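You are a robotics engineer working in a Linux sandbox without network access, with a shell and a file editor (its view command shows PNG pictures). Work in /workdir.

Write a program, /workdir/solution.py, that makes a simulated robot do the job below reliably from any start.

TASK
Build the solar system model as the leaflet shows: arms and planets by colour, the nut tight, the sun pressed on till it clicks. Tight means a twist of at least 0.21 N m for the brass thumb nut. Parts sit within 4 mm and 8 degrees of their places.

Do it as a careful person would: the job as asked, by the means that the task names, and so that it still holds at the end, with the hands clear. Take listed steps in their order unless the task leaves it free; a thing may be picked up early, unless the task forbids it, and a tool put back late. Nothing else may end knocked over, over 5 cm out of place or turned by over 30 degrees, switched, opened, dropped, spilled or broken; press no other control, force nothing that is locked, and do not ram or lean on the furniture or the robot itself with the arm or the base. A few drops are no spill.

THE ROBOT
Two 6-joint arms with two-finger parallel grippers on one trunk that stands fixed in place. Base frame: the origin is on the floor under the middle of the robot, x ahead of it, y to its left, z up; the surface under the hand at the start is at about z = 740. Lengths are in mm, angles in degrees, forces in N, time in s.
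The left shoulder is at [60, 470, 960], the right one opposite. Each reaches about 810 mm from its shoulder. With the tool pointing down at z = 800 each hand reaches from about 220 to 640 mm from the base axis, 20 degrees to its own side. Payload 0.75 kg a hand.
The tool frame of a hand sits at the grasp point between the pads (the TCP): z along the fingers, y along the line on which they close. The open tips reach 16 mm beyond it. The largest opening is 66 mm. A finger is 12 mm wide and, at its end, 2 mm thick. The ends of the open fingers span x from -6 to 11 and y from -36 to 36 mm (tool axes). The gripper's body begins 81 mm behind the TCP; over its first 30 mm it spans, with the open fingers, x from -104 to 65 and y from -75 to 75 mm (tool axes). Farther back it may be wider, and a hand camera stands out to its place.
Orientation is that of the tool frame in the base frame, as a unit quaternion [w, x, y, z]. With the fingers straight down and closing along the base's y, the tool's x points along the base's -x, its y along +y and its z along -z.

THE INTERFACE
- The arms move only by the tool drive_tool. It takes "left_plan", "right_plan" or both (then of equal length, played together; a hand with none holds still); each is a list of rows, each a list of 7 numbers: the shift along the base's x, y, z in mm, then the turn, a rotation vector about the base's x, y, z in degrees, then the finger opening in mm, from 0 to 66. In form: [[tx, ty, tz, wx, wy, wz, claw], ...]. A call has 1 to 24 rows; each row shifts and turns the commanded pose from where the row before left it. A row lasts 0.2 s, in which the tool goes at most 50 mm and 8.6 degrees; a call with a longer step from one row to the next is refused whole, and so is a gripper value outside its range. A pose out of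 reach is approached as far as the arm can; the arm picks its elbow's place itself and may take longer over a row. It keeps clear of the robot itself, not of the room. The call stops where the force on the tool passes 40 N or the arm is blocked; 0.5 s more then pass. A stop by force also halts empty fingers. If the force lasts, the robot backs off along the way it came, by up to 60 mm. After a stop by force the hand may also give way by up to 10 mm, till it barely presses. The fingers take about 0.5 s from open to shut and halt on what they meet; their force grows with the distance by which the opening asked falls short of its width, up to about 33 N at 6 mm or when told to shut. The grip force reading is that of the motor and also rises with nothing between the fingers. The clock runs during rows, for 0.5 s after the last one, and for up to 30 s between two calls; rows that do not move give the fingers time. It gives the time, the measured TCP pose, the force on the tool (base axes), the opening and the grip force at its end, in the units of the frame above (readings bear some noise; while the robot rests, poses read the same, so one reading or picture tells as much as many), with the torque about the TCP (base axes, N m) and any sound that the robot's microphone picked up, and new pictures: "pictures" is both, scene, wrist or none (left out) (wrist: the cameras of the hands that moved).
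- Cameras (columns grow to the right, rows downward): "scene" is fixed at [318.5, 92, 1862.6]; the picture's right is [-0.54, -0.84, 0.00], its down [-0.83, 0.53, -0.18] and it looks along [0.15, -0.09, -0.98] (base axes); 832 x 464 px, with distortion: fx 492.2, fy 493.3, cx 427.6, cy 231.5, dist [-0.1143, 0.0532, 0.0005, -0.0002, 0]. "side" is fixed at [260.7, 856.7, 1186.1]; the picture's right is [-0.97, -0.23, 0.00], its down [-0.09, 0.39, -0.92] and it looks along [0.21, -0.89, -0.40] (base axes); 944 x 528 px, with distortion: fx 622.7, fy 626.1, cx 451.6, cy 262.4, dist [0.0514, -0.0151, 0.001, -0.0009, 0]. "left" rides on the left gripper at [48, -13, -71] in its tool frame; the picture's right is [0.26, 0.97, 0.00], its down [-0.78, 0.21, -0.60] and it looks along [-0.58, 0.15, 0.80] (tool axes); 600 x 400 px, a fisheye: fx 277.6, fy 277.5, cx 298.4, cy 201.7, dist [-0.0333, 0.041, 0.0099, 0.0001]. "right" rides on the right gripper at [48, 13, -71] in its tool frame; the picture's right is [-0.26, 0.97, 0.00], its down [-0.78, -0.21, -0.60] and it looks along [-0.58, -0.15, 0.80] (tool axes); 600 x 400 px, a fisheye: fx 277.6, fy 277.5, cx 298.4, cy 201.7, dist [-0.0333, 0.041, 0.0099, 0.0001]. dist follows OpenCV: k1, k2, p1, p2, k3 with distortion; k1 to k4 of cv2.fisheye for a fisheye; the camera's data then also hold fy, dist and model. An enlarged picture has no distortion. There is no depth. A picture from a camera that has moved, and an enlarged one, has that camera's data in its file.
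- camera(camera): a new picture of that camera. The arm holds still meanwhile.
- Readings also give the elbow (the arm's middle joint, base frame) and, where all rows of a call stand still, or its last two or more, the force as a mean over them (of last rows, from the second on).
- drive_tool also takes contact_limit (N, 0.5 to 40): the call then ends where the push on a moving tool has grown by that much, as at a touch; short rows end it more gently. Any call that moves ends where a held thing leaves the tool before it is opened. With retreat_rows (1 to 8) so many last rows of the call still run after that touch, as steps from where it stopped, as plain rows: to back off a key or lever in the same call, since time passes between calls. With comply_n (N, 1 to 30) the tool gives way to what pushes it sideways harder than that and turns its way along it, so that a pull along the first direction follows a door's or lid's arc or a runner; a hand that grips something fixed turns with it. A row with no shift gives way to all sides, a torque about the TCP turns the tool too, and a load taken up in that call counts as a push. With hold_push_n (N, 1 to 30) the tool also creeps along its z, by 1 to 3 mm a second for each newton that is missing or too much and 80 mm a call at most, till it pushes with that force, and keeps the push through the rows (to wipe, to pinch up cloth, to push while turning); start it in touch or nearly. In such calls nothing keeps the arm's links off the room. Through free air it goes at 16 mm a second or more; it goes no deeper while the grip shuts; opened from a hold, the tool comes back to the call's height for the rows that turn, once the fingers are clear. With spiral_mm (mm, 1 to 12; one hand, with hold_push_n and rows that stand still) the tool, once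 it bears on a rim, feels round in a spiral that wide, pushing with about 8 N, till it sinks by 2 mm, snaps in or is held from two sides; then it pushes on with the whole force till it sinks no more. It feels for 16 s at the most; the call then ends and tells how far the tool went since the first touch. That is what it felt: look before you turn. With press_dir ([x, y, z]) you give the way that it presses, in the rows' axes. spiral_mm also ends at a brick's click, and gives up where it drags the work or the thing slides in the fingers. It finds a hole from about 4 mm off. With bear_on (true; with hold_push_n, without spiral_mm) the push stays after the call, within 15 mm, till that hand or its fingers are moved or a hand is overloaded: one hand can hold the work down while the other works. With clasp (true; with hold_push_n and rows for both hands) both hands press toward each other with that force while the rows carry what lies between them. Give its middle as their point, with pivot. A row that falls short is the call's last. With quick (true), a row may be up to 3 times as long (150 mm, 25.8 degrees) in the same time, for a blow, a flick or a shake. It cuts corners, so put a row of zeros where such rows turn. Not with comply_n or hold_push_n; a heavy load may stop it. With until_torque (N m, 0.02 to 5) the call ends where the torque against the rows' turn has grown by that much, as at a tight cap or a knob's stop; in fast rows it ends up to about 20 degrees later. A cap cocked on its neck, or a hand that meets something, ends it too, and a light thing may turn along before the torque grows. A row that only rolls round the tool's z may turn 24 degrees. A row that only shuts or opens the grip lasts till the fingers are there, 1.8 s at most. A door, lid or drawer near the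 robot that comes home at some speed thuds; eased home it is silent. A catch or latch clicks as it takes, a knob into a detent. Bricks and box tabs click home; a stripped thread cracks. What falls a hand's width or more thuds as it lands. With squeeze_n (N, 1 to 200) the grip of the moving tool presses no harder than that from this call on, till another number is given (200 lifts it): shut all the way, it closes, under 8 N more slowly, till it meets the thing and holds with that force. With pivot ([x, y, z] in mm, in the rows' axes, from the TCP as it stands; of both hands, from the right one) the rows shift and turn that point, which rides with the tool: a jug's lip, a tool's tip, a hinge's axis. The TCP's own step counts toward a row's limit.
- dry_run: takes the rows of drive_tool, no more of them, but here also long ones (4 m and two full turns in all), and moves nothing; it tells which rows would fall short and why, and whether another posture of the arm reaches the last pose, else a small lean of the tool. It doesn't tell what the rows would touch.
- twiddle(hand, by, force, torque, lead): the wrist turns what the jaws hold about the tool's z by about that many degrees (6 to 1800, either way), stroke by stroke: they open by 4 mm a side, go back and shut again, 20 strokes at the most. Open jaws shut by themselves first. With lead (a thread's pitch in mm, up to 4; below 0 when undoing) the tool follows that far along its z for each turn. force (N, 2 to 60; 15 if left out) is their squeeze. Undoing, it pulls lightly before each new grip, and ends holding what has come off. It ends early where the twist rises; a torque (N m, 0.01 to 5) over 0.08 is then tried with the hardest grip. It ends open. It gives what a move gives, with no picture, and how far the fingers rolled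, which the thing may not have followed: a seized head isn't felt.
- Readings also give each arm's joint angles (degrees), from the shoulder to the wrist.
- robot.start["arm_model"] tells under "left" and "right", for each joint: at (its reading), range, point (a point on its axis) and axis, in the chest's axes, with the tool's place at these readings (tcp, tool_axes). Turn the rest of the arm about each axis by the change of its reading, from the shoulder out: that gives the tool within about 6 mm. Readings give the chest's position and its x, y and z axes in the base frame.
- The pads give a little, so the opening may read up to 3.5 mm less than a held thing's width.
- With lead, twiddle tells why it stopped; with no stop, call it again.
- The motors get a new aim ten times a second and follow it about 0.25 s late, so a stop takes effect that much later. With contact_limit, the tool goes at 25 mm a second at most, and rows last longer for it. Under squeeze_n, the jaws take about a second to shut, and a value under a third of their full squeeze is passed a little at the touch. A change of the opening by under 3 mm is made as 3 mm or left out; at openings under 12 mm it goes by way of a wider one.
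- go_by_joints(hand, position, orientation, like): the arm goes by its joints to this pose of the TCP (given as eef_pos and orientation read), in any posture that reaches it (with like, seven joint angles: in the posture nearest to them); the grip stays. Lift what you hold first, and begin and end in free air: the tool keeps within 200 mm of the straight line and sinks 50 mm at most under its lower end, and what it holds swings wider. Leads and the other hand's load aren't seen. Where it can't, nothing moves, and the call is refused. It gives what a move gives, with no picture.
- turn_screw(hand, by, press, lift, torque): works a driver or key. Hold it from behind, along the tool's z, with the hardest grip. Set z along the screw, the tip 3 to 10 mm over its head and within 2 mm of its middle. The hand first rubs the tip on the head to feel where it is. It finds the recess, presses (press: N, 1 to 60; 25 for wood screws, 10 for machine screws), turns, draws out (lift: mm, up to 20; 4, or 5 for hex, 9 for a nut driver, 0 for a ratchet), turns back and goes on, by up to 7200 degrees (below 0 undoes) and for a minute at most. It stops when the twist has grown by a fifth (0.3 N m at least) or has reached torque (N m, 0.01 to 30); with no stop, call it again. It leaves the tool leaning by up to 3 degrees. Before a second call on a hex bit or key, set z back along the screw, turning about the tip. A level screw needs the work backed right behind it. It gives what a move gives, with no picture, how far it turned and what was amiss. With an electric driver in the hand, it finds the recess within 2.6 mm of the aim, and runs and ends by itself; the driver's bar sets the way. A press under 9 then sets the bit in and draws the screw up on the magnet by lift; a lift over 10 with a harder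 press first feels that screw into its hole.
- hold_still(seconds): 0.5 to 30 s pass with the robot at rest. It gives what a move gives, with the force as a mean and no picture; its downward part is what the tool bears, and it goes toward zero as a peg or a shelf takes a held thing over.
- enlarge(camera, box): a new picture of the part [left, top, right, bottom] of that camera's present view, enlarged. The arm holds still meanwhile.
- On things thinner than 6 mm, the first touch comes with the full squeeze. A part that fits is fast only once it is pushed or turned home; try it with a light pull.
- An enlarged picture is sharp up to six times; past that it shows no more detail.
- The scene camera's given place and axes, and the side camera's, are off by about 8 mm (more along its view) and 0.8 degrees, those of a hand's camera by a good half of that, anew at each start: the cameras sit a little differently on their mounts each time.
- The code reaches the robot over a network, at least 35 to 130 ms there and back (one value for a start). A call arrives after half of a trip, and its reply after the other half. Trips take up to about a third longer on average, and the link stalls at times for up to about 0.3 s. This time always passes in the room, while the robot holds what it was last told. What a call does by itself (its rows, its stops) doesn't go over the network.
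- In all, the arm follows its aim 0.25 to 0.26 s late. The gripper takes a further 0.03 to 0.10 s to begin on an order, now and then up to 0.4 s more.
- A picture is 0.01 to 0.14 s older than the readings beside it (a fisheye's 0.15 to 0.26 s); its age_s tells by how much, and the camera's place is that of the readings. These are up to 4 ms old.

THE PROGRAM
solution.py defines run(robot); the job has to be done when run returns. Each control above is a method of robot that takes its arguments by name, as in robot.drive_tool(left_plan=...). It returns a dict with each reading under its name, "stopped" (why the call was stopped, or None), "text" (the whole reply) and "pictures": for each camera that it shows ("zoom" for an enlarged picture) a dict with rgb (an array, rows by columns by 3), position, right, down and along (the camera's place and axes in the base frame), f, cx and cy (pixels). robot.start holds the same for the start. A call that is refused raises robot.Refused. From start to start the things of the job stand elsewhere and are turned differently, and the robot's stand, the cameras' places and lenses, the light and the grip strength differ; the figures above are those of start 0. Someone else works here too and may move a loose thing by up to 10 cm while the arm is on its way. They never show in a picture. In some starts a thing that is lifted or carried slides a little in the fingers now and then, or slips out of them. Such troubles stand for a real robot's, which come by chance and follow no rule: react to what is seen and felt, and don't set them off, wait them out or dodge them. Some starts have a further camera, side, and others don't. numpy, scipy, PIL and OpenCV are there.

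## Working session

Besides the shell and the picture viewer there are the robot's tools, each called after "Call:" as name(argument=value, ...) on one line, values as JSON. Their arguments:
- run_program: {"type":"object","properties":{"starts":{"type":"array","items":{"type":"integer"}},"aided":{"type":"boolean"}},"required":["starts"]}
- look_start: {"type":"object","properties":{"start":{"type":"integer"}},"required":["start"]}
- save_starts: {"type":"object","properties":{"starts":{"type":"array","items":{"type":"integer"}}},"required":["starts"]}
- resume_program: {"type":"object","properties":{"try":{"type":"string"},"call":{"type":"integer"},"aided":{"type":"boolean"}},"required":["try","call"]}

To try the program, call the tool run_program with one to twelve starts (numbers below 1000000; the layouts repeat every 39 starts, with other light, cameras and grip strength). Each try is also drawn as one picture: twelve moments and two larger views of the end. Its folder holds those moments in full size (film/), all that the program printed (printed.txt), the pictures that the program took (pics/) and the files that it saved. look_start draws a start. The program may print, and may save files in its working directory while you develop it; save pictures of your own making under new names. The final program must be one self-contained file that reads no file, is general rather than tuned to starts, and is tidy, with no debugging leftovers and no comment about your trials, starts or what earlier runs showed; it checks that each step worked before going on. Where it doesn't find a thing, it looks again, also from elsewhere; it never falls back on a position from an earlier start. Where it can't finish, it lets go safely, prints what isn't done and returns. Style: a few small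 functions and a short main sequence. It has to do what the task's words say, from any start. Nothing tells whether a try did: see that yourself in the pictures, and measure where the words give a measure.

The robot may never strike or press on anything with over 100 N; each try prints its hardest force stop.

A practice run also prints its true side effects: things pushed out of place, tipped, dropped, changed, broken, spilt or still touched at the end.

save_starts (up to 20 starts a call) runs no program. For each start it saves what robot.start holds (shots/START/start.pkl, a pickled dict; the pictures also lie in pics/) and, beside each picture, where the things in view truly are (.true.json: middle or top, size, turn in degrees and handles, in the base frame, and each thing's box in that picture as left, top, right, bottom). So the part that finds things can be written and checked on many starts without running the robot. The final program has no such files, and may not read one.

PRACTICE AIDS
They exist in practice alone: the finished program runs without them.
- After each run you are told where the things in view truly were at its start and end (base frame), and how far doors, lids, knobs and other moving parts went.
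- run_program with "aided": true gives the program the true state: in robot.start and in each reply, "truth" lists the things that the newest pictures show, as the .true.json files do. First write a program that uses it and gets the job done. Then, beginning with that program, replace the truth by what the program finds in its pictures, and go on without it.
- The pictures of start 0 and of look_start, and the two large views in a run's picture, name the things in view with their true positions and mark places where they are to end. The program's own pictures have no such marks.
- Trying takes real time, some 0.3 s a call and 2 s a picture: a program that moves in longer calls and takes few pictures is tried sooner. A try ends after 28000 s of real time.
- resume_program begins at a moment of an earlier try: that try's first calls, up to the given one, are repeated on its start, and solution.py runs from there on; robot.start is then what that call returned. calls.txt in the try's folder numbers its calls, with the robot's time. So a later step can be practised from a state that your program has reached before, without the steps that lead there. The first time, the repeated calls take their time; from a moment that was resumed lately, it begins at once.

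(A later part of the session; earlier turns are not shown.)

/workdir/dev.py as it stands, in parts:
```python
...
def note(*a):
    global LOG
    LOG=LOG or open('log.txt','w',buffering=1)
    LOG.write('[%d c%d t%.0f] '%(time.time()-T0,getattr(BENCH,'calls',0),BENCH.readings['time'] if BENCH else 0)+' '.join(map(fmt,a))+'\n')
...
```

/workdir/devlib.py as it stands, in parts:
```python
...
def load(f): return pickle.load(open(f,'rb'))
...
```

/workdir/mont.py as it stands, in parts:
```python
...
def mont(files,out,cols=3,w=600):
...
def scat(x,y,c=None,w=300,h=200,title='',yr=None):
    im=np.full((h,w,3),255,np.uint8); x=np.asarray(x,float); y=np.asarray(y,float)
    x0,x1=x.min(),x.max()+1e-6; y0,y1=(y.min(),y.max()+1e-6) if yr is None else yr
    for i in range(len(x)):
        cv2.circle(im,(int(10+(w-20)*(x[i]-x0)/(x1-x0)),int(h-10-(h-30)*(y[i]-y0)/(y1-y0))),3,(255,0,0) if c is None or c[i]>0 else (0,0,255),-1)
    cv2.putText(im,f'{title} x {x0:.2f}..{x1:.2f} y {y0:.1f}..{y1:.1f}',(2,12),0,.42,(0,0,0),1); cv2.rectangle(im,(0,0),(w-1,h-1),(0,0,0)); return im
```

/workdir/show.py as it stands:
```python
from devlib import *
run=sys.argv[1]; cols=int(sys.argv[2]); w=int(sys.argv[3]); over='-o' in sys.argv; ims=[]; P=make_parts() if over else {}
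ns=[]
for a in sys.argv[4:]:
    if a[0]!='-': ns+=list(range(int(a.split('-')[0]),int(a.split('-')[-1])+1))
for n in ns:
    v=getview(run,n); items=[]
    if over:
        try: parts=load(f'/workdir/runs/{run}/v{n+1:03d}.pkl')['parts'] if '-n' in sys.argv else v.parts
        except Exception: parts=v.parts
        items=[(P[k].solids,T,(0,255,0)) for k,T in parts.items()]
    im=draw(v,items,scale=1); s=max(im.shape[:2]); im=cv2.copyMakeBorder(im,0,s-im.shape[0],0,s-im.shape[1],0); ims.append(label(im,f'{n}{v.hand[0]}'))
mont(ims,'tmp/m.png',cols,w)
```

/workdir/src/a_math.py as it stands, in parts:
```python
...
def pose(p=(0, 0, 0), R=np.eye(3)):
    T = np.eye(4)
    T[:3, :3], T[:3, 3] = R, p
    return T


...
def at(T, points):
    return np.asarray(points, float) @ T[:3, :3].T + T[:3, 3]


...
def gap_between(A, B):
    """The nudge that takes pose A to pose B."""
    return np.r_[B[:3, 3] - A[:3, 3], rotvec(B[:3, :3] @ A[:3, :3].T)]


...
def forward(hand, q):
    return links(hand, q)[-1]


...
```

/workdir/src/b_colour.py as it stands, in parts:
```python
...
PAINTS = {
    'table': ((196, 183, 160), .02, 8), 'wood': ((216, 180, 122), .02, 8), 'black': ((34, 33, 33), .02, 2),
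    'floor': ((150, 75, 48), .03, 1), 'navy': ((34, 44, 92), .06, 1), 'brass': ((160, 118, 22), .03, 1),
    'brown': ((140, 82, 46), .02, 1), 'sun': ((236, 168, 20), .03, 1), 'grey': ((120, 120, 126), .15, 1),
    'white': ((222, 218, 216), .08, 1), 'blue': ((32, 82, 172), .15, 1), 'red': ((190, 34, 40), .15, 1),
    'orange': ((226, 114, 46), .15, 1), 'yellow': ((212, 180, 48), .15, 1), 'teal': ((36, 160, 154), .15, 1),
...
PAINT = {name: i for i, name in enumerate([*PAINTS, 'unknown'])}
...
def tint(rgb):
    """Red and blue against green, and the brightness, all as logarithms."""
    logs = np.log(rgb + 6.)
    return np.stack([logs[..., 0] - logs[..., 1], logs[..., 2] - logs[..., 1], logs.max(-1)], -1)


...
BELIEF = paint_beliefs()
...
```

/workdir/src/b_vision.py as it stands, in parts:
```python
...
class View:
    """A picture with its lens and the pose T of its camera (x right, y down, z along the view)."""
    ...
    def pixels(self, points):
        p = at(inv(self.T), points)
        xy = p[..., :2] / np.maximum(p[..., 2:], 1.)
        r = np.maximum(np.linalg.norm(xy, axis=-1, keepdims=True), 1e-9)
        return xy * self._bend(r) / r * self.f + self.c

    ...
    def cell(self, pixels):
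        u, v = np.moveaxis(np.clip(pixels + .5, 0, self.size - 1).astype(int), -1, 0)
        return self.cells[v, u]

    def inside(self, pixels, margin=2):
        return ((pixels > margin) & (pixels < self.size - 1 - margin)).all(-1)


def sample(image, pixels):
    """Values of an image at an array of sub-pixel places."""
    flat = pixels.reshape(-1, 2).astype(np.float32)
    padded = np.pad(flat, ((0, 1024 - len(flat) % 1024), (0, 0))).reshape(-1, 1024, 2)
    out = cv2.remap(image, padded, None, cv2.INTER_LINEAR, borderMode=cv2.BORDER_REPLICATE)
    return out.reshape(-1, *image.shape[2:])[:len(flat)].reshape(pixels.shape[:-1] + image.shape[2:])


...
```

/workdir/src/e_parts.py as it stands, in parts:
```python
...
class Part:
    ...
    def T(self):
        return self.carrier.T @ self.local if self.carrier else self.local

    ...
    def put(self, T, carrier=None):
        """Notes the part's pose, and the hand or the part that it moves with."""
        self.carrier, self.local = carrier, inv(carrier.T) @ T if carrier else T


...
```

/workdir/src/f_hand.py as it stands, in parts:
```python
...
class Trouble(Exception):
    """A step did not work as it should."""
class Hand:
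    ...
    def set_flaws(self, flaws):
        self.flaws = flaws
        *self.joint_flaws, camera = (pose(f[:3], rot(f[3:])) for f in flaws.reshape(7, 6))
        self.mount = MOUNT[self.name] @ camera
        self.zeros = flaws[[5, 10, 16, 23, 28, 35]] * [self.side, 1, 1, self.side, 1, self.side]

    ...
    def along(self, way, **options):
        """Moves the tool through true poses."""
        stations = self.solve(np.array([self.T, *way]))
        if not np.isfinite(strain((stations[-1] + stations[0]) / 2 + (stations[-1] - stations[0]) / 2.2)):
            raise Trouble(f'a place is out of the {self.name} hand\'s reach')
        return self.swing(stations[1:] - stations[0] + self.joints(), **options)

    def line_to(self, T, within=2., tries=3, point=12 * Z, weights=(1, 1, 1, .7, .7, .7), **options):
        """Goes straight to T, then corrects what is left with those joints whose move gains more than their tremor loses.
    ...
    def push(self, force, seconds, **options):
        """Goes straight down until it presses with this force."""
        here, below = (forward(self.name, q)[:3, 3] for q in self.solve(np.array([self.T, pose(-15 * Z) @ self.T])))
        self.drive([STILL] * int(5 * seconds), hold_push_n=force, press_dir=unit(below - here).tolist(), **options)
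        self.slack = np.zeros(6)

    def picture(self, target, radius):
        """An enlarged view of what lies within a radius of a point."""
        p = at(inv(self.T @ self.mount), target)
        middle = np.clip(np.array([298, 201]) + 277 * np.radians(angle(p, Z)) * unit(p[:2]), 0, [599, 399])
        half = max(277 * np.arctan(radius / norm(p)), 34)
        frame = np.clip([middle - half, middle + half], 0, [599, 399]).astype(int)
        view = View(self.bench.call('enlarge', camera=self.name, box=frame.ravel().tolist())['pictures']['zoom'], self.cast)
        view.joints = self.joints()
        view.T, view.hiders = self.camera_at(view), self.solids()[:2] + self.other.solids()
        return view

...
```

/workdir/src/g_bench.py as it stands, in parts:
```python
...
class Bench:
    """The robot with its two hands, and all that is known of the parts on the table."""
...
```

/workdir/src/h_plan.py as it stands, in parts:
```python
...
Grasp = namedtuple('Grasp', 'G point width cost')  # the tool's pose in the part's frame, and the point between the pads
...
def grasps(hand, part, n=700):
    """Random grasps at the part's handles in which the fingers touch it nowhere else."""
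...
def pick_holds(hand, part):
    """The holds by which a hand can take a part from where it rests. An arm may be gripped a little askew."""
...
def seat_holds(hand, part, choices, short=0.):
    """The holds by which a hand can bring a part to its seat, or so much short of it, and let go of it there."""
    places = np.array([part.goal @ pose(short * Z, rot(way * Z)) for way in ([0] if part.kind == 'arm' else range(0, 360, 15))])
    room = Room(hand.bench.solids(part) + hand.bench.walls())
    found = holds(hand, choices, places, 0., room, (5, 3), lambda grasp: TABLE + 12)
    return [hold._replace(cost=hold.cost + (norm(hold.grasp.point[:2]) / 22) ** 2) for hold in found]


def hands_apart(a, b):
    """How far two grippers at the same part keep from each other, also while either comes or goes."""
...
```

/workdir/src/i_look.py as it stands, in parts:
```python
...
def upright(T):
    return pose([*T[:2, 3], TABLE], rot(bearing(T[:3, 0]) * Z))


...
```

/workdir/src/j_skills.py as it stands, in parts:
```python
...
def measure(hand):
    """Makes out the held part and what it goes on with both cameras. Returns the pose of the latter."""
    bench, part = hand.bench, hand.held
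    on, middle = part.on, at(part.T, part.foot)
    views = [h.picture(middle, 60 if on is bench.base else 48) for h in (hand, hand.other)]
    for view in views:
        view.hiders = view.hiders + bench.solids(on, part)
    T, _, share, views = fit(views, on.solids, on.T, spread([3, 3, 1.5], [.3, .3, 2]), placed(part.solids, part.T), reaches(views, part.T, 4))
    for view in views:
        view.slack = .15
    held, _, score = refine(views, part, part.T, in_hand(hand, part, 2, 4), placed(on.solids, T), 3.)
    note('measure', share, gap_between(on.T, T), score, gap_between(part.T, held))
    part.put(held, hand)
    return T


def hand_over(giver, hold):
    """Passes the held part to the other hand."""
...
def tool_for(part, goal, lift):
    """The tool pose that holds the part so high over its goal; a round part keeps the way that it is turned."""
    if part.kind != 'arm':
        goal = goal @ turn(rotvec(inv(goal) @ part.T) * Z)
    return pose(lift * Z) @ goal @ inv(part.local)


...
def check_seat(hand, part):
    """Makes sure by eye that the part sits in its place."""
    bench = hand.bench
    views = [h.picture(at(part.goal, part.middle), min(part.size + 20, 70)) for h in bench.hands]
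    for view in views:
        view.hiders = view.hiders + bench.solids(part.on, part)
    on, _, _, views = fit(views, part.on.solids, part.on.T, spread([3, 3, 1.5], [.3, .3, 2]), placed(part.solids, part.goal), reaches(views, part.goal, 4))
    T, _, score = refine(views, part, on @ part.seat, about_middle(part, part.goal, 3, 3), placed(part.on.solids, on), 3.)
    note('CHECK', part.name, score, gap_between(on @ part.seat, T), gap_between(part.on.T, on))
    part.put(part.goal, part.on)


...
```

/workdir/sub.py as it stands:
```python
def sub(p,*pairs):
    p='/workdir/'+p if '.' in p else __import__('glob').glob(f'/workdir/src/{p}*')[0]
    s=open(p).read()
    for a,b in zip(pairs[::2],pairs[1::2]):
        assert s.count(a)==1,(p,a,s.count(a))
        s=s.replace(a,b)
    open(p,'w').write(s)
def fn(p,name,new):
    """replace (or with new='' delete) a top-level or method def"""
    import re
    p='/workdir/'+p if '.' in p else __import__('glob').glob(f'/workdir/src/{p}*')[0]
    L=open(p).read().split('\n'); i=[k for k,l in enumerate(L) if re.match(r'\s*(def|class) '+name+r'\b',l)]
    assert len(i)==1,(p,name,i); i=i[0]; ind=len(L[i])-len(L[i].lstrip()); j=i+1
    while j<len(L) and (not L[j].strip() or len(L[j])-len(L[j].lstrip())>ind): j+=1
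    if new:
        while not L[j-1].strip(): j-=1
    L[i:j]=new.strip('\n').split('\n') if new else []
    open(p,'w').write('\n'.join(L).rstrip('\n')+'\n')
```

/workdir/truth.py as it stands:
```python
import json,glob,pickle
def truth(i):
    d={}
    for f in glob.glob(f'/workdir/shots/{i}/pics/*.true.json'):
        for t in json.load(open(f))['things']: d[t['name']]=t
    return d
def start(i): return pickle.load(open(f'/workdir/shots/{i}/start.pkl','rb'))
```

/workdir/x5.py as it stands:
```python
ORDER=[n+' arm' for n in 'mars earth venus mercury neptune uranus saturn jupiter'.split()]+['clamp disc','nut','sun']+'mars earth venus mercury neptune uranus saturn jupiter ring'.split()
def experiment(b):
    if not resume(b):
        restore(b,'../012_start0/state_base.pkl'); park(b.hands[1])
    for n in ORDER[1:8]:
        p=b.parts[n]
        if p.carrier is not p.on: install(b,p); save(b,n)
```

Call:
resume_program(try="018_start0", call=60)

```text
start 0: the program ran to its end; ended at 293 s after 135 calls; force stops 0; side effects: solar earth arm is still touched; picture: runs/020_start0/film.png
truly, at the start (base frame, mm): solar system base middle [408.0, -4.0, 794.0], turned -12.0 degrees; mercury arm middle [385.0, 331.0, 757.0], turned 60.0 degrees; venus arm middle [600.0, 331.0, 757.0], turned 154.0 degrees; earth arm middle [323.0, 190.0, 757.0], turned 147.0 degrees; mars arm middle [507.0, 186.0, 771.0], turned -91.0 degrees; jupiter arm middle [489.0, 384.0, 758.0], turned -72.0 degrees; saturn arm middle [338.0, 341.0, 757.0], turned 114.0 degrees; uranus arm middle [584.0, 209.0, 771.0], turned -91.0 degrees; neptune arm middle [475.0, 147.0, 757.0], turned 147.0 degrees; mercury ball middle [470.0, -395.0, 767.0], turned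 96.0 degrees; venus ball middle [526.0, -388.0, 770.0], turned -40.0 degrees; earth ball middle [578.0, -396.0, 771.0], turned 106.0 degrees; mars ball middle [449.0, -193.0, 758.0], turned 93.0 degrees; jupiter ball middle [375.0, -414.0, 781.0], turned 78.0 degrees; saturn ball middle [526.0, -305.0, 777.0], turned 160.0 degrees; uranus ball middle [440.0, -449.0, 774.0], turned -6.0 degrees
truly, at the end (base frame, mm): solar system base middle [340.0, -15.0, 794.0], turned -164.0 degrees; mercury arm middle [385.0, 331.0, 757.0], turned 60.0 degrees; venus arm middle [600.0, 331.0, 757.0], turned 154.0 degrees; earth arm middle [314.0, 55.0, 808.0], turned 119.0 degrees; mars arm middle [507.0, 186.0, 771.0], turned -91.0 degrees; jupiter arm middle [489.0, 384.0, 758.0], turned -72.0 degrees; saturn arm middle [338.0, 341.0, 757.0], turned 114.0 degrees; uranus arm middle [584.0, 209.0, 771.0], turned -91.0 degrees; neptune arm middle [475.0, 147.0, 757.0], turned 147.0 degrees; mercury ball middle [470.0, -395.0, 767.0], turned 96.0 degrees; venus ball middle [526.0, -388.0, 770.0], turned -40.0 degrees; earth ball middle [578.0, -396.0, 771.0], turned 106.0 degrees; mars ball middle [449.0, -193.0, 758.0], turned 93.0 degrees; jupiter ball middle [375.0, -414.0, 781.0], turned 78.0 degrees; saturn ball middle [526.0, -305.0, 777.0], turned 160.0 degrees; uranus ball middle [440.0, -449.0, 774.0], turned -6.0 degrees
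```

```bash
cd /workdir && ./lg; ./st
```

```text
runs/020_start0
[3 c0 t108] RESUMED ../018_start0/state_earth_arm_picked.pkl
[4 c0 t108] ONWARD ('right', 2.2, array([6.4, 0. , 5. ]), 12, 4, 22)
[28 c8 t124] handover look 0.43 [-0.8 -1.2 -0.4  1.2  2.6  0.1]
[37 c14 t131] gap 11.00 12 [-0.7 -0.   0.9 -1.6 -0.5  0.4]
[43 c17 t135] ONWARD ('right', 1.4, array([6.4, 0. , 5. ]), 12, 4, 22)
[69 c23 t154] STATE hover
[72 c25 t154] measure 0.65 [ 0.1  0.5 -0.2  0.1 -0.  -0. ] 0.53 [ 0.   0.2  0.8 -1.7 -0.7 -0.1]
[81 c31 t161] TRIAL 0 [ 0.4  0.3 -0.7  0.3  0.3  0.1] | [ 0.   0.1  1.8 -0.1  0.4  0.2] | 
[98 c40 t174] TRIAL 1 [ 0.1 -0.1 -2.5  0.2  0.2 -1. ] | [ 0.2  0.8  4.9 -0.1  0.4 -1.1] | [-0.4 -0.2  0.5 -0.2  0.6 -1. ]
[111 c48 t184] TRIAL 2 [-0.1  0.6 -3.2  0.3  0.3  0.1] | [-0.4  0.1  0.  -0.1  0.5  0.3] | 
[119 c52 t187] measure 0.66 [-1.5 -1.2 -0.6  0.1 -0.   2.1] 0.57 [-0.1  0.1  0.2 -1.5  1.4  0.2]
[132 c58 t196] TRIAL 3 [-0.1  0.  -3.9  1.1 -0.6 -0.2] | [ 0.4  1.   5.2  1.  -0.6  0. ] | [-0.5  0.3 -0.1  1.  -0.4  0.1]
[148 c66 t206] TRIAL 4 [ 0.5 -1.3 -2.3  1.6  0.8 -0.1] | [ 0.1 -2.8 -0.2  0.9  0.6  0.1] | 
[162 c74 t216] TRIAL 5 [ 0.5  1.4 -2.8  0.7  0.5 -0.1] | [1.8 0.3 0.2 0.1 0.3 0.1] | 
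[168 c78 t219] measure 0.64 [-3.4 -3.3 -0.3  0.1 -0.   3.9] 0.54 [ 0.2 -0.4  0.9 -1.9 -0.7 -0. ]
[184 c85 t229] TRIAL 6 [ 0.7 -0.  -2.9  0.6 -0.6 -0.4] | [ 0.4  1.3  4.4  0.2 -0.6 -0.5] | [-0.4  0.3 -0.1 -0.1 -0.5 -0.3]
[195 c90 t237] TRIAL 7 [-0.1  0.5 -2.6 -0.6 -1.1 -0.6] | [-1.  -1.8 -0.5 -1.2 -0.9 -0.3] | 
[202 c93 t241] TRIAL 8 [ 0.1 -0.4 -2.  -1.2 -0.6 -0.2] | [-0.2 -1.7 -0.1 -1.8 -0.3 -0. ] | 
[208 c97 t244] measure 0.62 [-5.7 -5.7 -0.3  0.  -0.   6.1] 0.55 [ 0.1 -0.3  0.3 -2.3 -1.1 -0.2]
[221 c104 t254] TRIAL 9 [ 1.6 -0.2 -4.3 -1.1 -0.3 -0.1] | [ 0.1  1.3  3.2 -1.2 -0.1  0.1] | [-0.5  0.4 -0.  -1.2  0.1  0.2]
[233 c110 t263] TRIAL 10 [-0.2 -0.3 -3.3  0.1  2.4  0.6] | [-0.9 -1.  -0.2 -0.3  2.7  0.9] | 
[245 c118 t272] TRIAL 11 [ 0.5  0.7 -3.4 -1.7  0.9 -0.7] | [ 2.5  0.8  0.6 -2.2  0.7 -0.6] | 
[252 c122 t276] measure 0.06 [-1.5  1.8  1.1 -0.3  0.   0.8] 0.52 [ 0.4 -0.1  0.2 -2.3 -2.5  0.2]
[260 c128 t283] TRIAL 12 [ 0.9  0.8  0.4  0.2 -0.1 -0.5] | [-0.3 -1.9  1.6 -0.3  0.4 -0.4] | 
[268 c133 t289] TRIAL 13 [-0.2 -0.5 -3.2  0.7  0.   0.8] | [-1.1 -2.9  1.7  0.3  0.4  1. ] | 
020_start0 hover:83
```

```bash
cd /workdir && cat > tmp/sw.py <<'EOF'
from devlib import *
from mont import scat
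D=[]
for r in sys.argv[1:]:
  for f in glob.glob(f'runs/{r}*/swings.pkl'):
    f=open(f,'rb'); prev=None
    while 1:
        try: D.append(pickle.load(f))
        except EOFError: break
ims=[]
for j in range(6):
    x=[];y=[];c=[]
    for n,q0,s0,st,q1,mm,rest,calls,t in D:
        d=(st[-1]-q0)[j]
        if len(st)==1 and np.abs(st[-1]-q0).max()<6: x.append(np.clip(d,-2,2)); y.append((q1-st[-1])[j]); c.append(np.sign(s0[j])*np.sign(d+1e-9))
    ims.append(scat(x,y,c,400,260,f'J{j+1}',(-1,1)))
    cv2.line(ims[-1],(0,135),(400,135),(0,0,0))
mont(ims,'tmp/m.png',3,400)
EOF
./py tmp/sw.py 020
```

```text
(no output)
```

View /workdir/tmp/m.png

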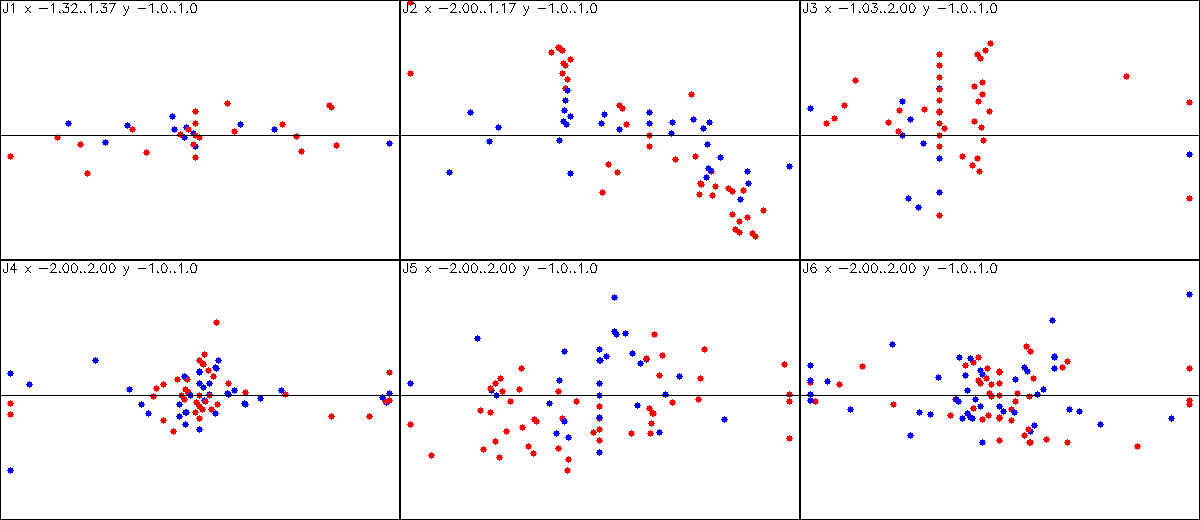

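```bash
cd /workdir && ./py - <<'EOF'
from sub import *
fn('j_','insert','''
def height(part, goal):
    return (at(part.T, part.foot) - at(goal, part.foot))[2]


def insert(hand, force, enough):
    """Lowers the held part on to its seat until it has gone down far enough; where it bears on a rim it tries again."""
    part = hand.held
    for attempt in range(7):
        goal = measure(hand) @ part.seat
        miss = hand.line_to(tool_for(part, goal, part.stroke + 2.5), within=.9, tries=5, point=at(part.local, part.foot),
                            weights=(1, 1, .35, .3, .3, .3))
        note('hover', miss, gap_between(part.T, tool_for(part, goal, part.stroke) @ part.local))
        hand.along([pose((part.stroke - 6 - height(part, goal)) * Z) @ hand.T], mm=2)
        note('entry', gap_between(part.T, tool_for(part, goal, part.stroke) @ part.local))
        if attempt > 1 and height(part, goal) > part.stroke - 2:
            hand.push(force, .6, spiral_mm=3)
        hand.push(force, .6 + enough / 11)
        sunk = part.stroke - height(part, goal)
        note('pushed', sunk, gap_between(part.T, tool_for(part, goal, 0) @ part.local))
        if sunk > enough - 5:
            return
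        hand.line_to(pose((sunk + 7) * Z) @ hand.T, within=3, tries=2, mm=6, rest=2)
    raise Trouble(f'the {part.name} does not go on to its seat')
''')
sub('j_','''    part.put(held, hand)
    return T
''','''    part.put(held, hand)
    if on is bench.base and share > .4:
        on.put(upright(T))
    return T
''','''    part.put(part.goal, part.on)
''','''    if part.on is bench.base:
        bench.base.put(upright(on))
    part.put(part.goal, part.on)
''')
sub('x5.py','ORDER[1:8]','ORDER[1:8]+ORDER[:1]')
EOF
./mk x5.py
```

```text
(no output)
```

Call:
resume_program(try="018_start0", call=60)

```text
start 0: the program ran to its end; ended at 287 s after 101 calls; force stops 0; side effects: none; picture: runs/021_start0/film.png
truly, at the start (base frame, mm): solar system base middle [408.0, -4.0, 794.0], turned -12.0 degrees; mercury arm middle [385.0, 331.0, 757.0], turned 60.0 degrees; venus arm middle [600.0, 331.0, 757.0], turned 154.0 degrees; earth arm middle [323.0, 190.0, 757.0], turned 147.0 degrees; mars arm middle [507.0, 186.0, 771.0], turned -91.0 degrees; jupiter arm middle [489.0, 384.0, 758.0], turned -72.0 degrees; saturn arm middle [338.0, 341.0, 757.0], turned 114.0 degrees; uranus arm middle [584.0, 209.0, 771.0], turned -91.0 degrees; neptune arm middle [475.0, 147.0, 757.0], turned 147.0 degrees; mercury ball middle [470.0, -395.0, 767.0], turned 96.0 degrees; venus ball middle [526.0, -388.0, 770.0], turned -40.0 degrees; earth ball middle [578.0, -396.0, 771.0], turned 106.0 degrees; mars ball middle [449.0, -193.0, 758.0], turned 93.0 degrees; jupiter ball middle [375.0, -414.0, 781.0], turned 78.0 degrees; saturn ball middle [526.0, -305.0, 777.0], turned 160.0 degrees; uranus ball middle [440.0, -449.0, 774.0], turned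 -6.0 degrees
truly, at the end (base frame, mm): solar system base middle [348.0, -6.0, 794.0], turned -173.0 degrees; mercury arm middle [385.0, 329.0, 757.0], turned 59.0 degrees; venus arm middle [364.0, 50.0, 783.0], turned 75.0 degrees; earth arm middle [316.0, 50.0, 783.0], turned 120.0 degrees; mars arm middle [505.0, 183.0, 771.0], turned -91.0 degrees; jupiter arm middle [489.0, 382.0, 758.0], turned -73.0 degrees; saturn arm middle [339.0, 340.0, 757.0], turned 114.0 degrees; uranus arm middle [583.0, 205.0, 771.0], turned -91.0 degrees; neptune arm middle [473.0, 144.0, 757.0], turned 146.0 degrees; mercury ball middle [470.0, -395.0, 767.0], turned 96.0 degrees; venus ball middle [526.0, -388.0, 770.0], turned -40.0 degrees; earth ball middle [578.0, -396.0, 771.0], turned 106.0 degrees; mars ball middle [449.0, -193.0, 758.0], turned 93.0 degrees; jupiter ball middle [375.0, -414.0, 781.0], turned 78.0 degrees; saturn ball middle [526.0, -305.0, 777.0], turned 160.0 degrees; uranus ball middle [440.0, -449.0, 774.0], turned -6.0 degrees
EXC
```

```bash
cd /workdir && cat > lg <<'EOF'
#!/bin/bash
# lg [run] [grep -v pattern]
cd /workdir; d=$(ls -d runs/* | tail -1); [ -n "$1" ] && d=$(ls -d runs/*$1* | tail -1); echo $d
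grep -Ev "\] pic |^ +[~^]+$|^    |in run$|in experiment$${2:+|$2}" $d/log.txt | sed -E 's/^\[[0-9]+ c([0-9]+) t([0-9]+)\]/\2/; s/ +/ /g; s/\[ /[/g; s/-0\. /0 /g; s/([0-9])\. /\1 /g; s/array//g; s/File "solution.py", //' | cut -c1-${W:-230} | tail -${N:-200}
EOF
./lg; ./st
```

```text
runs/021_start0
108 RESUMED ../018_start0/state_earth_arm_picked.pkl
108 ONWARD ('right', 2.2, ([6.4, 0 , 5 ]), 12, 4, 22)
122 handover look 0.42 [1.7 -1.9 -2.5 1.8 -0.7 2.3]
129 gap 10.80 12 [-0.7 0.3 0.8 -1 0 -0.1]
134 ONWARD ('right', 1.4, ([6.4, 0 , 5 ]), 12, 4, 22)
154 measure 0.64 [0.2 0.6 -0.3 0.1 0 0 ] 0.54 [0.1 0.1 0.7 -1.4 0.1 0.1]
160 hover 1.64 [0 1.2 1.1 -0.5 -0.5 0.4]
161 entry [0.1 0.7 4.1 -0.9 -0.2 0.2]
164 pushed 15.36 [-0.3 0 0.4 -1 -0.2 0.5]
169 CHECK earth arm 0.61 [0 0.2 0.8 -4.5 -0.2 0.2] [0.1 0.2 -0.4 0.1 0.1 -0.1]
169 STATE earth_arm
180 locate venus arm 2 0.37 [-0.2 -0.2 -0.1 2.9 -0.1 1 ]
180 PLAN venus arm ('left', 1.8, ([38.7, 0 , 5 ]), 10.0, 22, 28.0) ('right', 2.5, ([8.5, 0 , 5 ]), 12, 9, 22)
199 last look 0.54 0.78 [0 0.5 0.1 -2.6 -0.1 -1 ]
208 gap 8.80 10.00 [-0.7 3.6 0.7 -1 0.3 0.3]
212 STATE venus_arm_picked
212 ONWARD ('right', 2.5, ([8.5, 0 , 5 ]), 12, 9, 22)
226 handover look 0.31 [-2.2 -1.1 -0.1 0.8 0.4 0 ]
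233 gap 10.80 12 [-0.4 -0.6 -0.2 -0.3 0 0.1]
237 ONWARD ('right', 1.5, ([8.5, 0 , 5 ]), 12, 9, 22)
257 measure 0.62 [-0.1 -0.5 -0.7 -0.1 0 0.1] 0.37 [-0.2 -0.6 1 -0.7 -0.3 -0.5]
263 hover 1.14 [0.8 -0.3 -3.8 -0.8 -0.2 -0.4]
265 entry [0.3 0.8 4.4 -0.9 0.1 -0.3]
267 pushed 14.99 [-0.4 -0.6 0 -1.2 0.3 0 ]
273 CHECK venus arm 0.58 [0.1 0.1 1.2 -3.9 -0.1 -0.2] [0.1 -0.6 -0.8 -0.1 0.2 0 ]
273 STATE venus_arm
283 locate mercury arm 2 0.32 [0 -1.7 -0.7 -0.2 -0.6 -0.6]
287 locate mercury arm 3 0.38 [-0.3 -0.3 0.3 0 0.3 -0.1]
287 Traceback (most recent call last):
 line 1609, in experiment
 line 1540, in install
 line 1215, in plan
<run_path>.Trouble: no hand can bring the mercury arm to its place

021_start0 earth_arm:96 venus_arm_picked:118 venus_arm:153
```

```bash
cd /workdir && cat >> devlib.py <<'EOF'
def note(*a): print(*a)
def offline(run,tag):
    class R: pass
    r=R(); d=load(f'/workdir/runs/{run}/state_{tag}.pkl'); r.start={'time':0}; b=Bench(r)
    b.edge=d['edge']; al={**b.parts,**{h.name:h for h in b.hands},None:None}
    for h,q in zip(b.hands,d['q']):
        fl,h.cast,h.opening,held=d['hands'][h.name]; h.set_flaws(fl); h.held=al[held]; T=forward(h.name,q)
        r.start.update({h.name+'_joint angles':np.insert(q,2,0),h.name+'_eef_pos':T[:3,3],h.name+'_orientation':np.roll(Rotation.from_matrix(T[:3,:3]).as_quat(),1),h.name+'_finger_gap':h.opening})
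    for n,(c,l,g) in d['parts'].items(): p=b.parts[n]; p.carrier,p.local,p.grasp=al[c],l,Grasp(*g) if g else None
    return b
EOF
cat > tmp/e.py <<'EOF'
from devlib import *
b=offline('021_start0','venus_arm'); p=b.parts['mercury arm']; L,R=b.hands
print(p.T)
for h in b.hands:
    for nm,H in (('pick',pick_holds(h,p)),('seat',seat_holds(h,p,grasps(h,p)))):
        H=sorted([x for x in H if x.cost<np.inf],key=lambda x:x.cost); print(h.name,nm,len(H),[(round(float(x.cost),1),x.grasp.point.round().tolist(),x.grasp.width) for x in H[:40:8]])
G=[x for x in pick_holds(L,p) if x.cost<30]; S=[x for x in seat_holds(R,p,grasps(R,p)) if x.cost<30]
g=np.array([[hands_apart(a,c) for c in S[::2]] for a in G[::2]]); print(np.sort(g.ravel())[::-1][:300:30],g.size)
EOF
./py tmp/e.py; grep "pic " runs/021_start0/log.txt | tail -14 | awk '{print $3,$5}' | tr '\n' ' '
```

```text
[[  0.52   0.01   0.85 384.79]
 [  0.85  -0.    -0.52 317.26]
 [ -0.     1.    -0.   755.72]
 [  0.     0.     0.     1.  ]]
left pick 9 [(1.0, [22.0, 0.0, 5.0], 10.0), (1.9, [30.0, 0.0, 5.0], 10.0)]
left seat 157 [(2.3, [3.0, 0.0, 5.0], 12), (2.6, [21.0, 0.0, 5.0], 12), (2.7, [25.0, 0.0, 5.0], 12), (2.8, [27.0, 0.0, 5.0], 12), (2.8, [23.0, 0.0, 5.0], 12)]
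right pick 0 []
right seat 66 [(2.3, [24.0, 0.0, 5.0], 12), (2.8, [6.0, 0.0, 5.0], 12), (3.0, [27.0, 0.0, 5.0], 12), (3.1, [20.0, 0.0, 5.0], 12), (3.5, [20.0, 0.0, 5.0], 12)]
[ 8.28 -4.53 -5.2  -5.34 -5.44 -5.68] 165
t169] 4 t169] 5 t174] 6 t180] 7 t199] 8 t226] 9 t226] 10 t257] 11 t257] 12 t273] 13 t273] 14 t277] 15 t283] 16 t287] 17 
```

```bash
cd /workdir && ./py show.py 021_start0 3 480 6 7 8 15 16 17 -o -n
```

```text
(no output)
```

View /workdir/tmp/m.png

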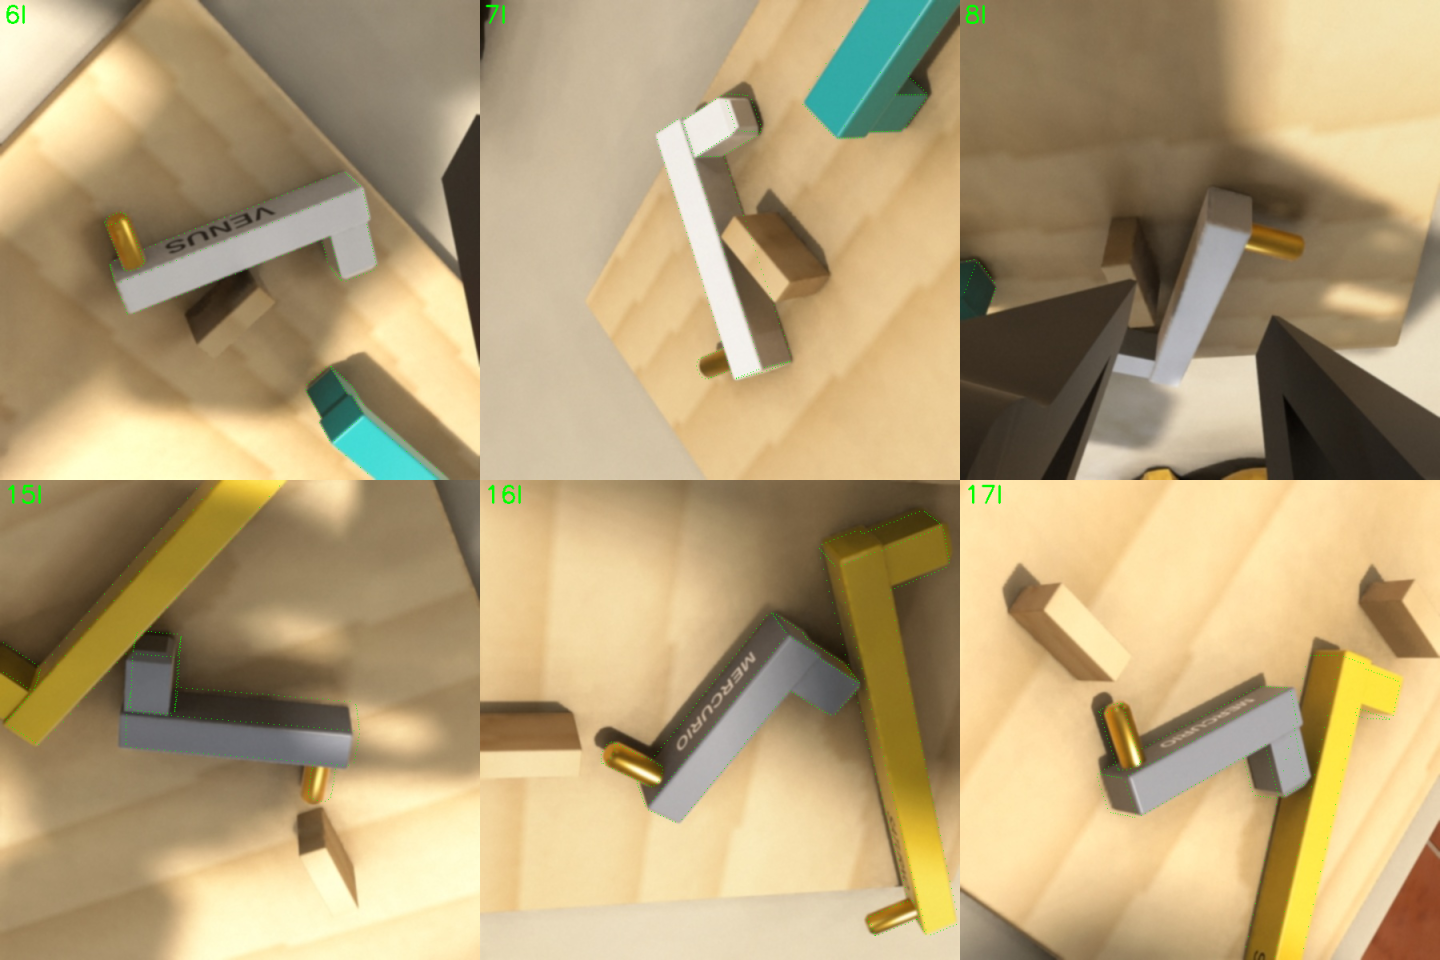

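```bash
cd /workdir && cat > tmp/e.py <<'EOF'
from devlib import *
from truth import *
ims=[]
for i in range(0,39,2):
    v=View(start(i)['pictures']['scene'])
    xs=np.arange(800,180,-5); ys=np.arange(700,-750,-5)
    P=np.stack(np.broadcast_arrays(xs[:,None],ys[None,:],740.),-1); uv=v.pixels(P); c=v.cell(uv)
    t,w=BELIEF[PAINT['table'],c],BELIEF[PAINT['wood'],c]
    im=(np.stack([0*t,np.clip(t,0,1),np.clip(w,0,1)],-1)*255*v.inside(uv)[...,None]).astype(np.uint8); cv2.putText(im,str(i),(3,14),0,.5,(255,255,255),1); ims.append(im)
mont(ims,'tmp/m.png',4,290)
EOF
./py tmp/e.py
```

```text
(no output)
```

View /workdir/tmp/m.png

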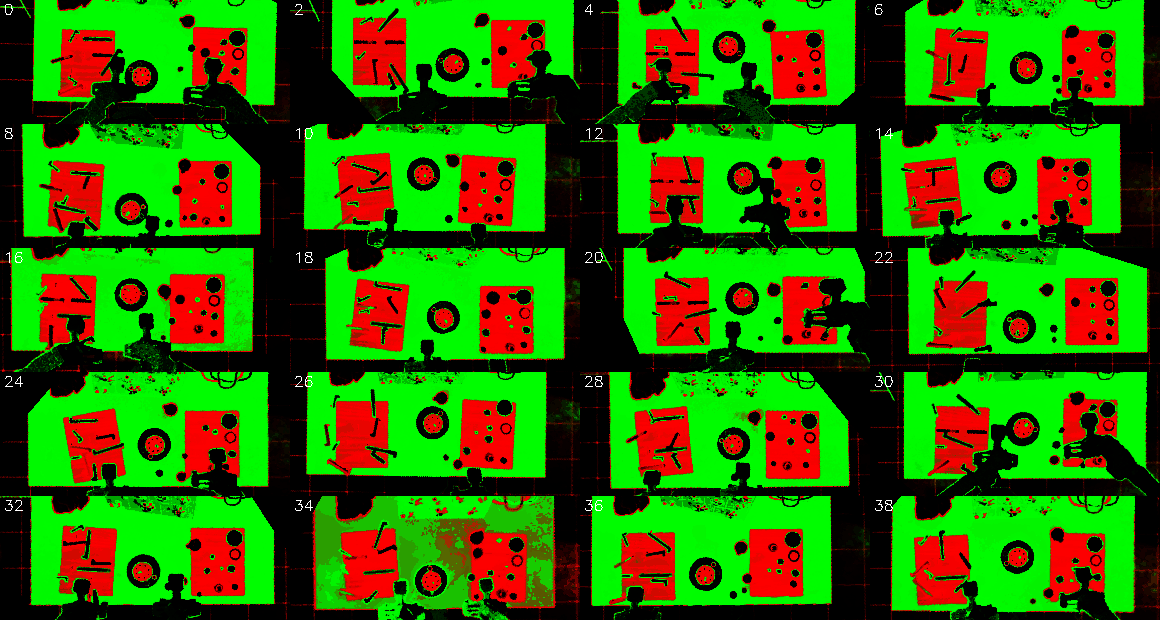

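```bash
cd /workdir && cat > tmp/e.py <<'EOF'
from devlib import *
from truth import *
for i in range(39):
    v=View(start(i)['pictures']['scene']); b=truth(i)['solar system base']['centre']
    P=np.array([[b[0]+x,b[1]+y,740] for x in range(90,130,5) for y in range(-60,100,5)]); c=sample(v.rgb,v.pixels(P))
    t=np.median(tint(c),0)-tint(np.array(PAINTS['table'][0]))
    print(i,(100*v.cast).round().astype(int),(100*t).round().astype(int),end=' | ')
EOF
./py tmp/e.py
```

```text
0 [ 1 -3] [ 1 -4  1] | 1 [-4  0] [ -4   0 -12] | 2 [0 1] [ 0  1 -7] | 3 [0 0] [ 1 -2 -3] | 4 [ 2 -1] [ 3 -3 -4] | 5 [ 0 -1] [ 0 -2  7] | 6 [1 0] [ 1 -1 -5] | 7 [-2 -1] [-1 -2 -3] | 8 [-1  0] [-2  2 -8] | 9 [0 2] [1 1 0] | 10 [ 1 -2] [ 1 -3 -7] | 11 [1 0] [ 1  0 18] | 12 [-3  1] [-3  1 -3] | 13 [-6  3] [ -7   3 -11] | 14 [ 2 -1] [ 3 -3 -1] | 15 [-3 -1] [-3 -1 -1] | 16 [-1  1] [  1  -3 -15] | 17 [-1  0] [ 0 -2 -6] | 18 [ 1 -2] [ 2 -3 -1] | 19 [-1  0] [-1  1 -8] | 20 [-2 -1] [ -1  -3 -13] | 21 [-6  4] [-6  4 -2] | 22 [-6  3] [-7  4 -7] | 23 [-1  0] [ 1 -2 -6] | 24 [0 0] [  1  -2 -18] | 25 [0 0] [ 1 -1 -3] | 26 [ 0 -1] [  1  -3 -11] | 27 [ 1 -1] [ 3 -3  3] | 28 [ 2 -2] [ 3 -4 -4] | 29 [ 1 -1] [  3  -3 -14] | 30 [-3  2] [ -3   2 -10] | 31 [ 0 -2] [  0  -4 -48] | 32 [-2  0] [-3  0 -5] | 33 [ 0 -1] [  1  -4 -14] | 34 [-1  3] [ 1 -4 -3] | 35 [3 4] [ 7 -7 20] | 36 [ 4 -3] [  5  -6 -45] | 37 [-2  2] [-2  2 -7] | 38 [0 2] [  2  -2 -10] | 
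```

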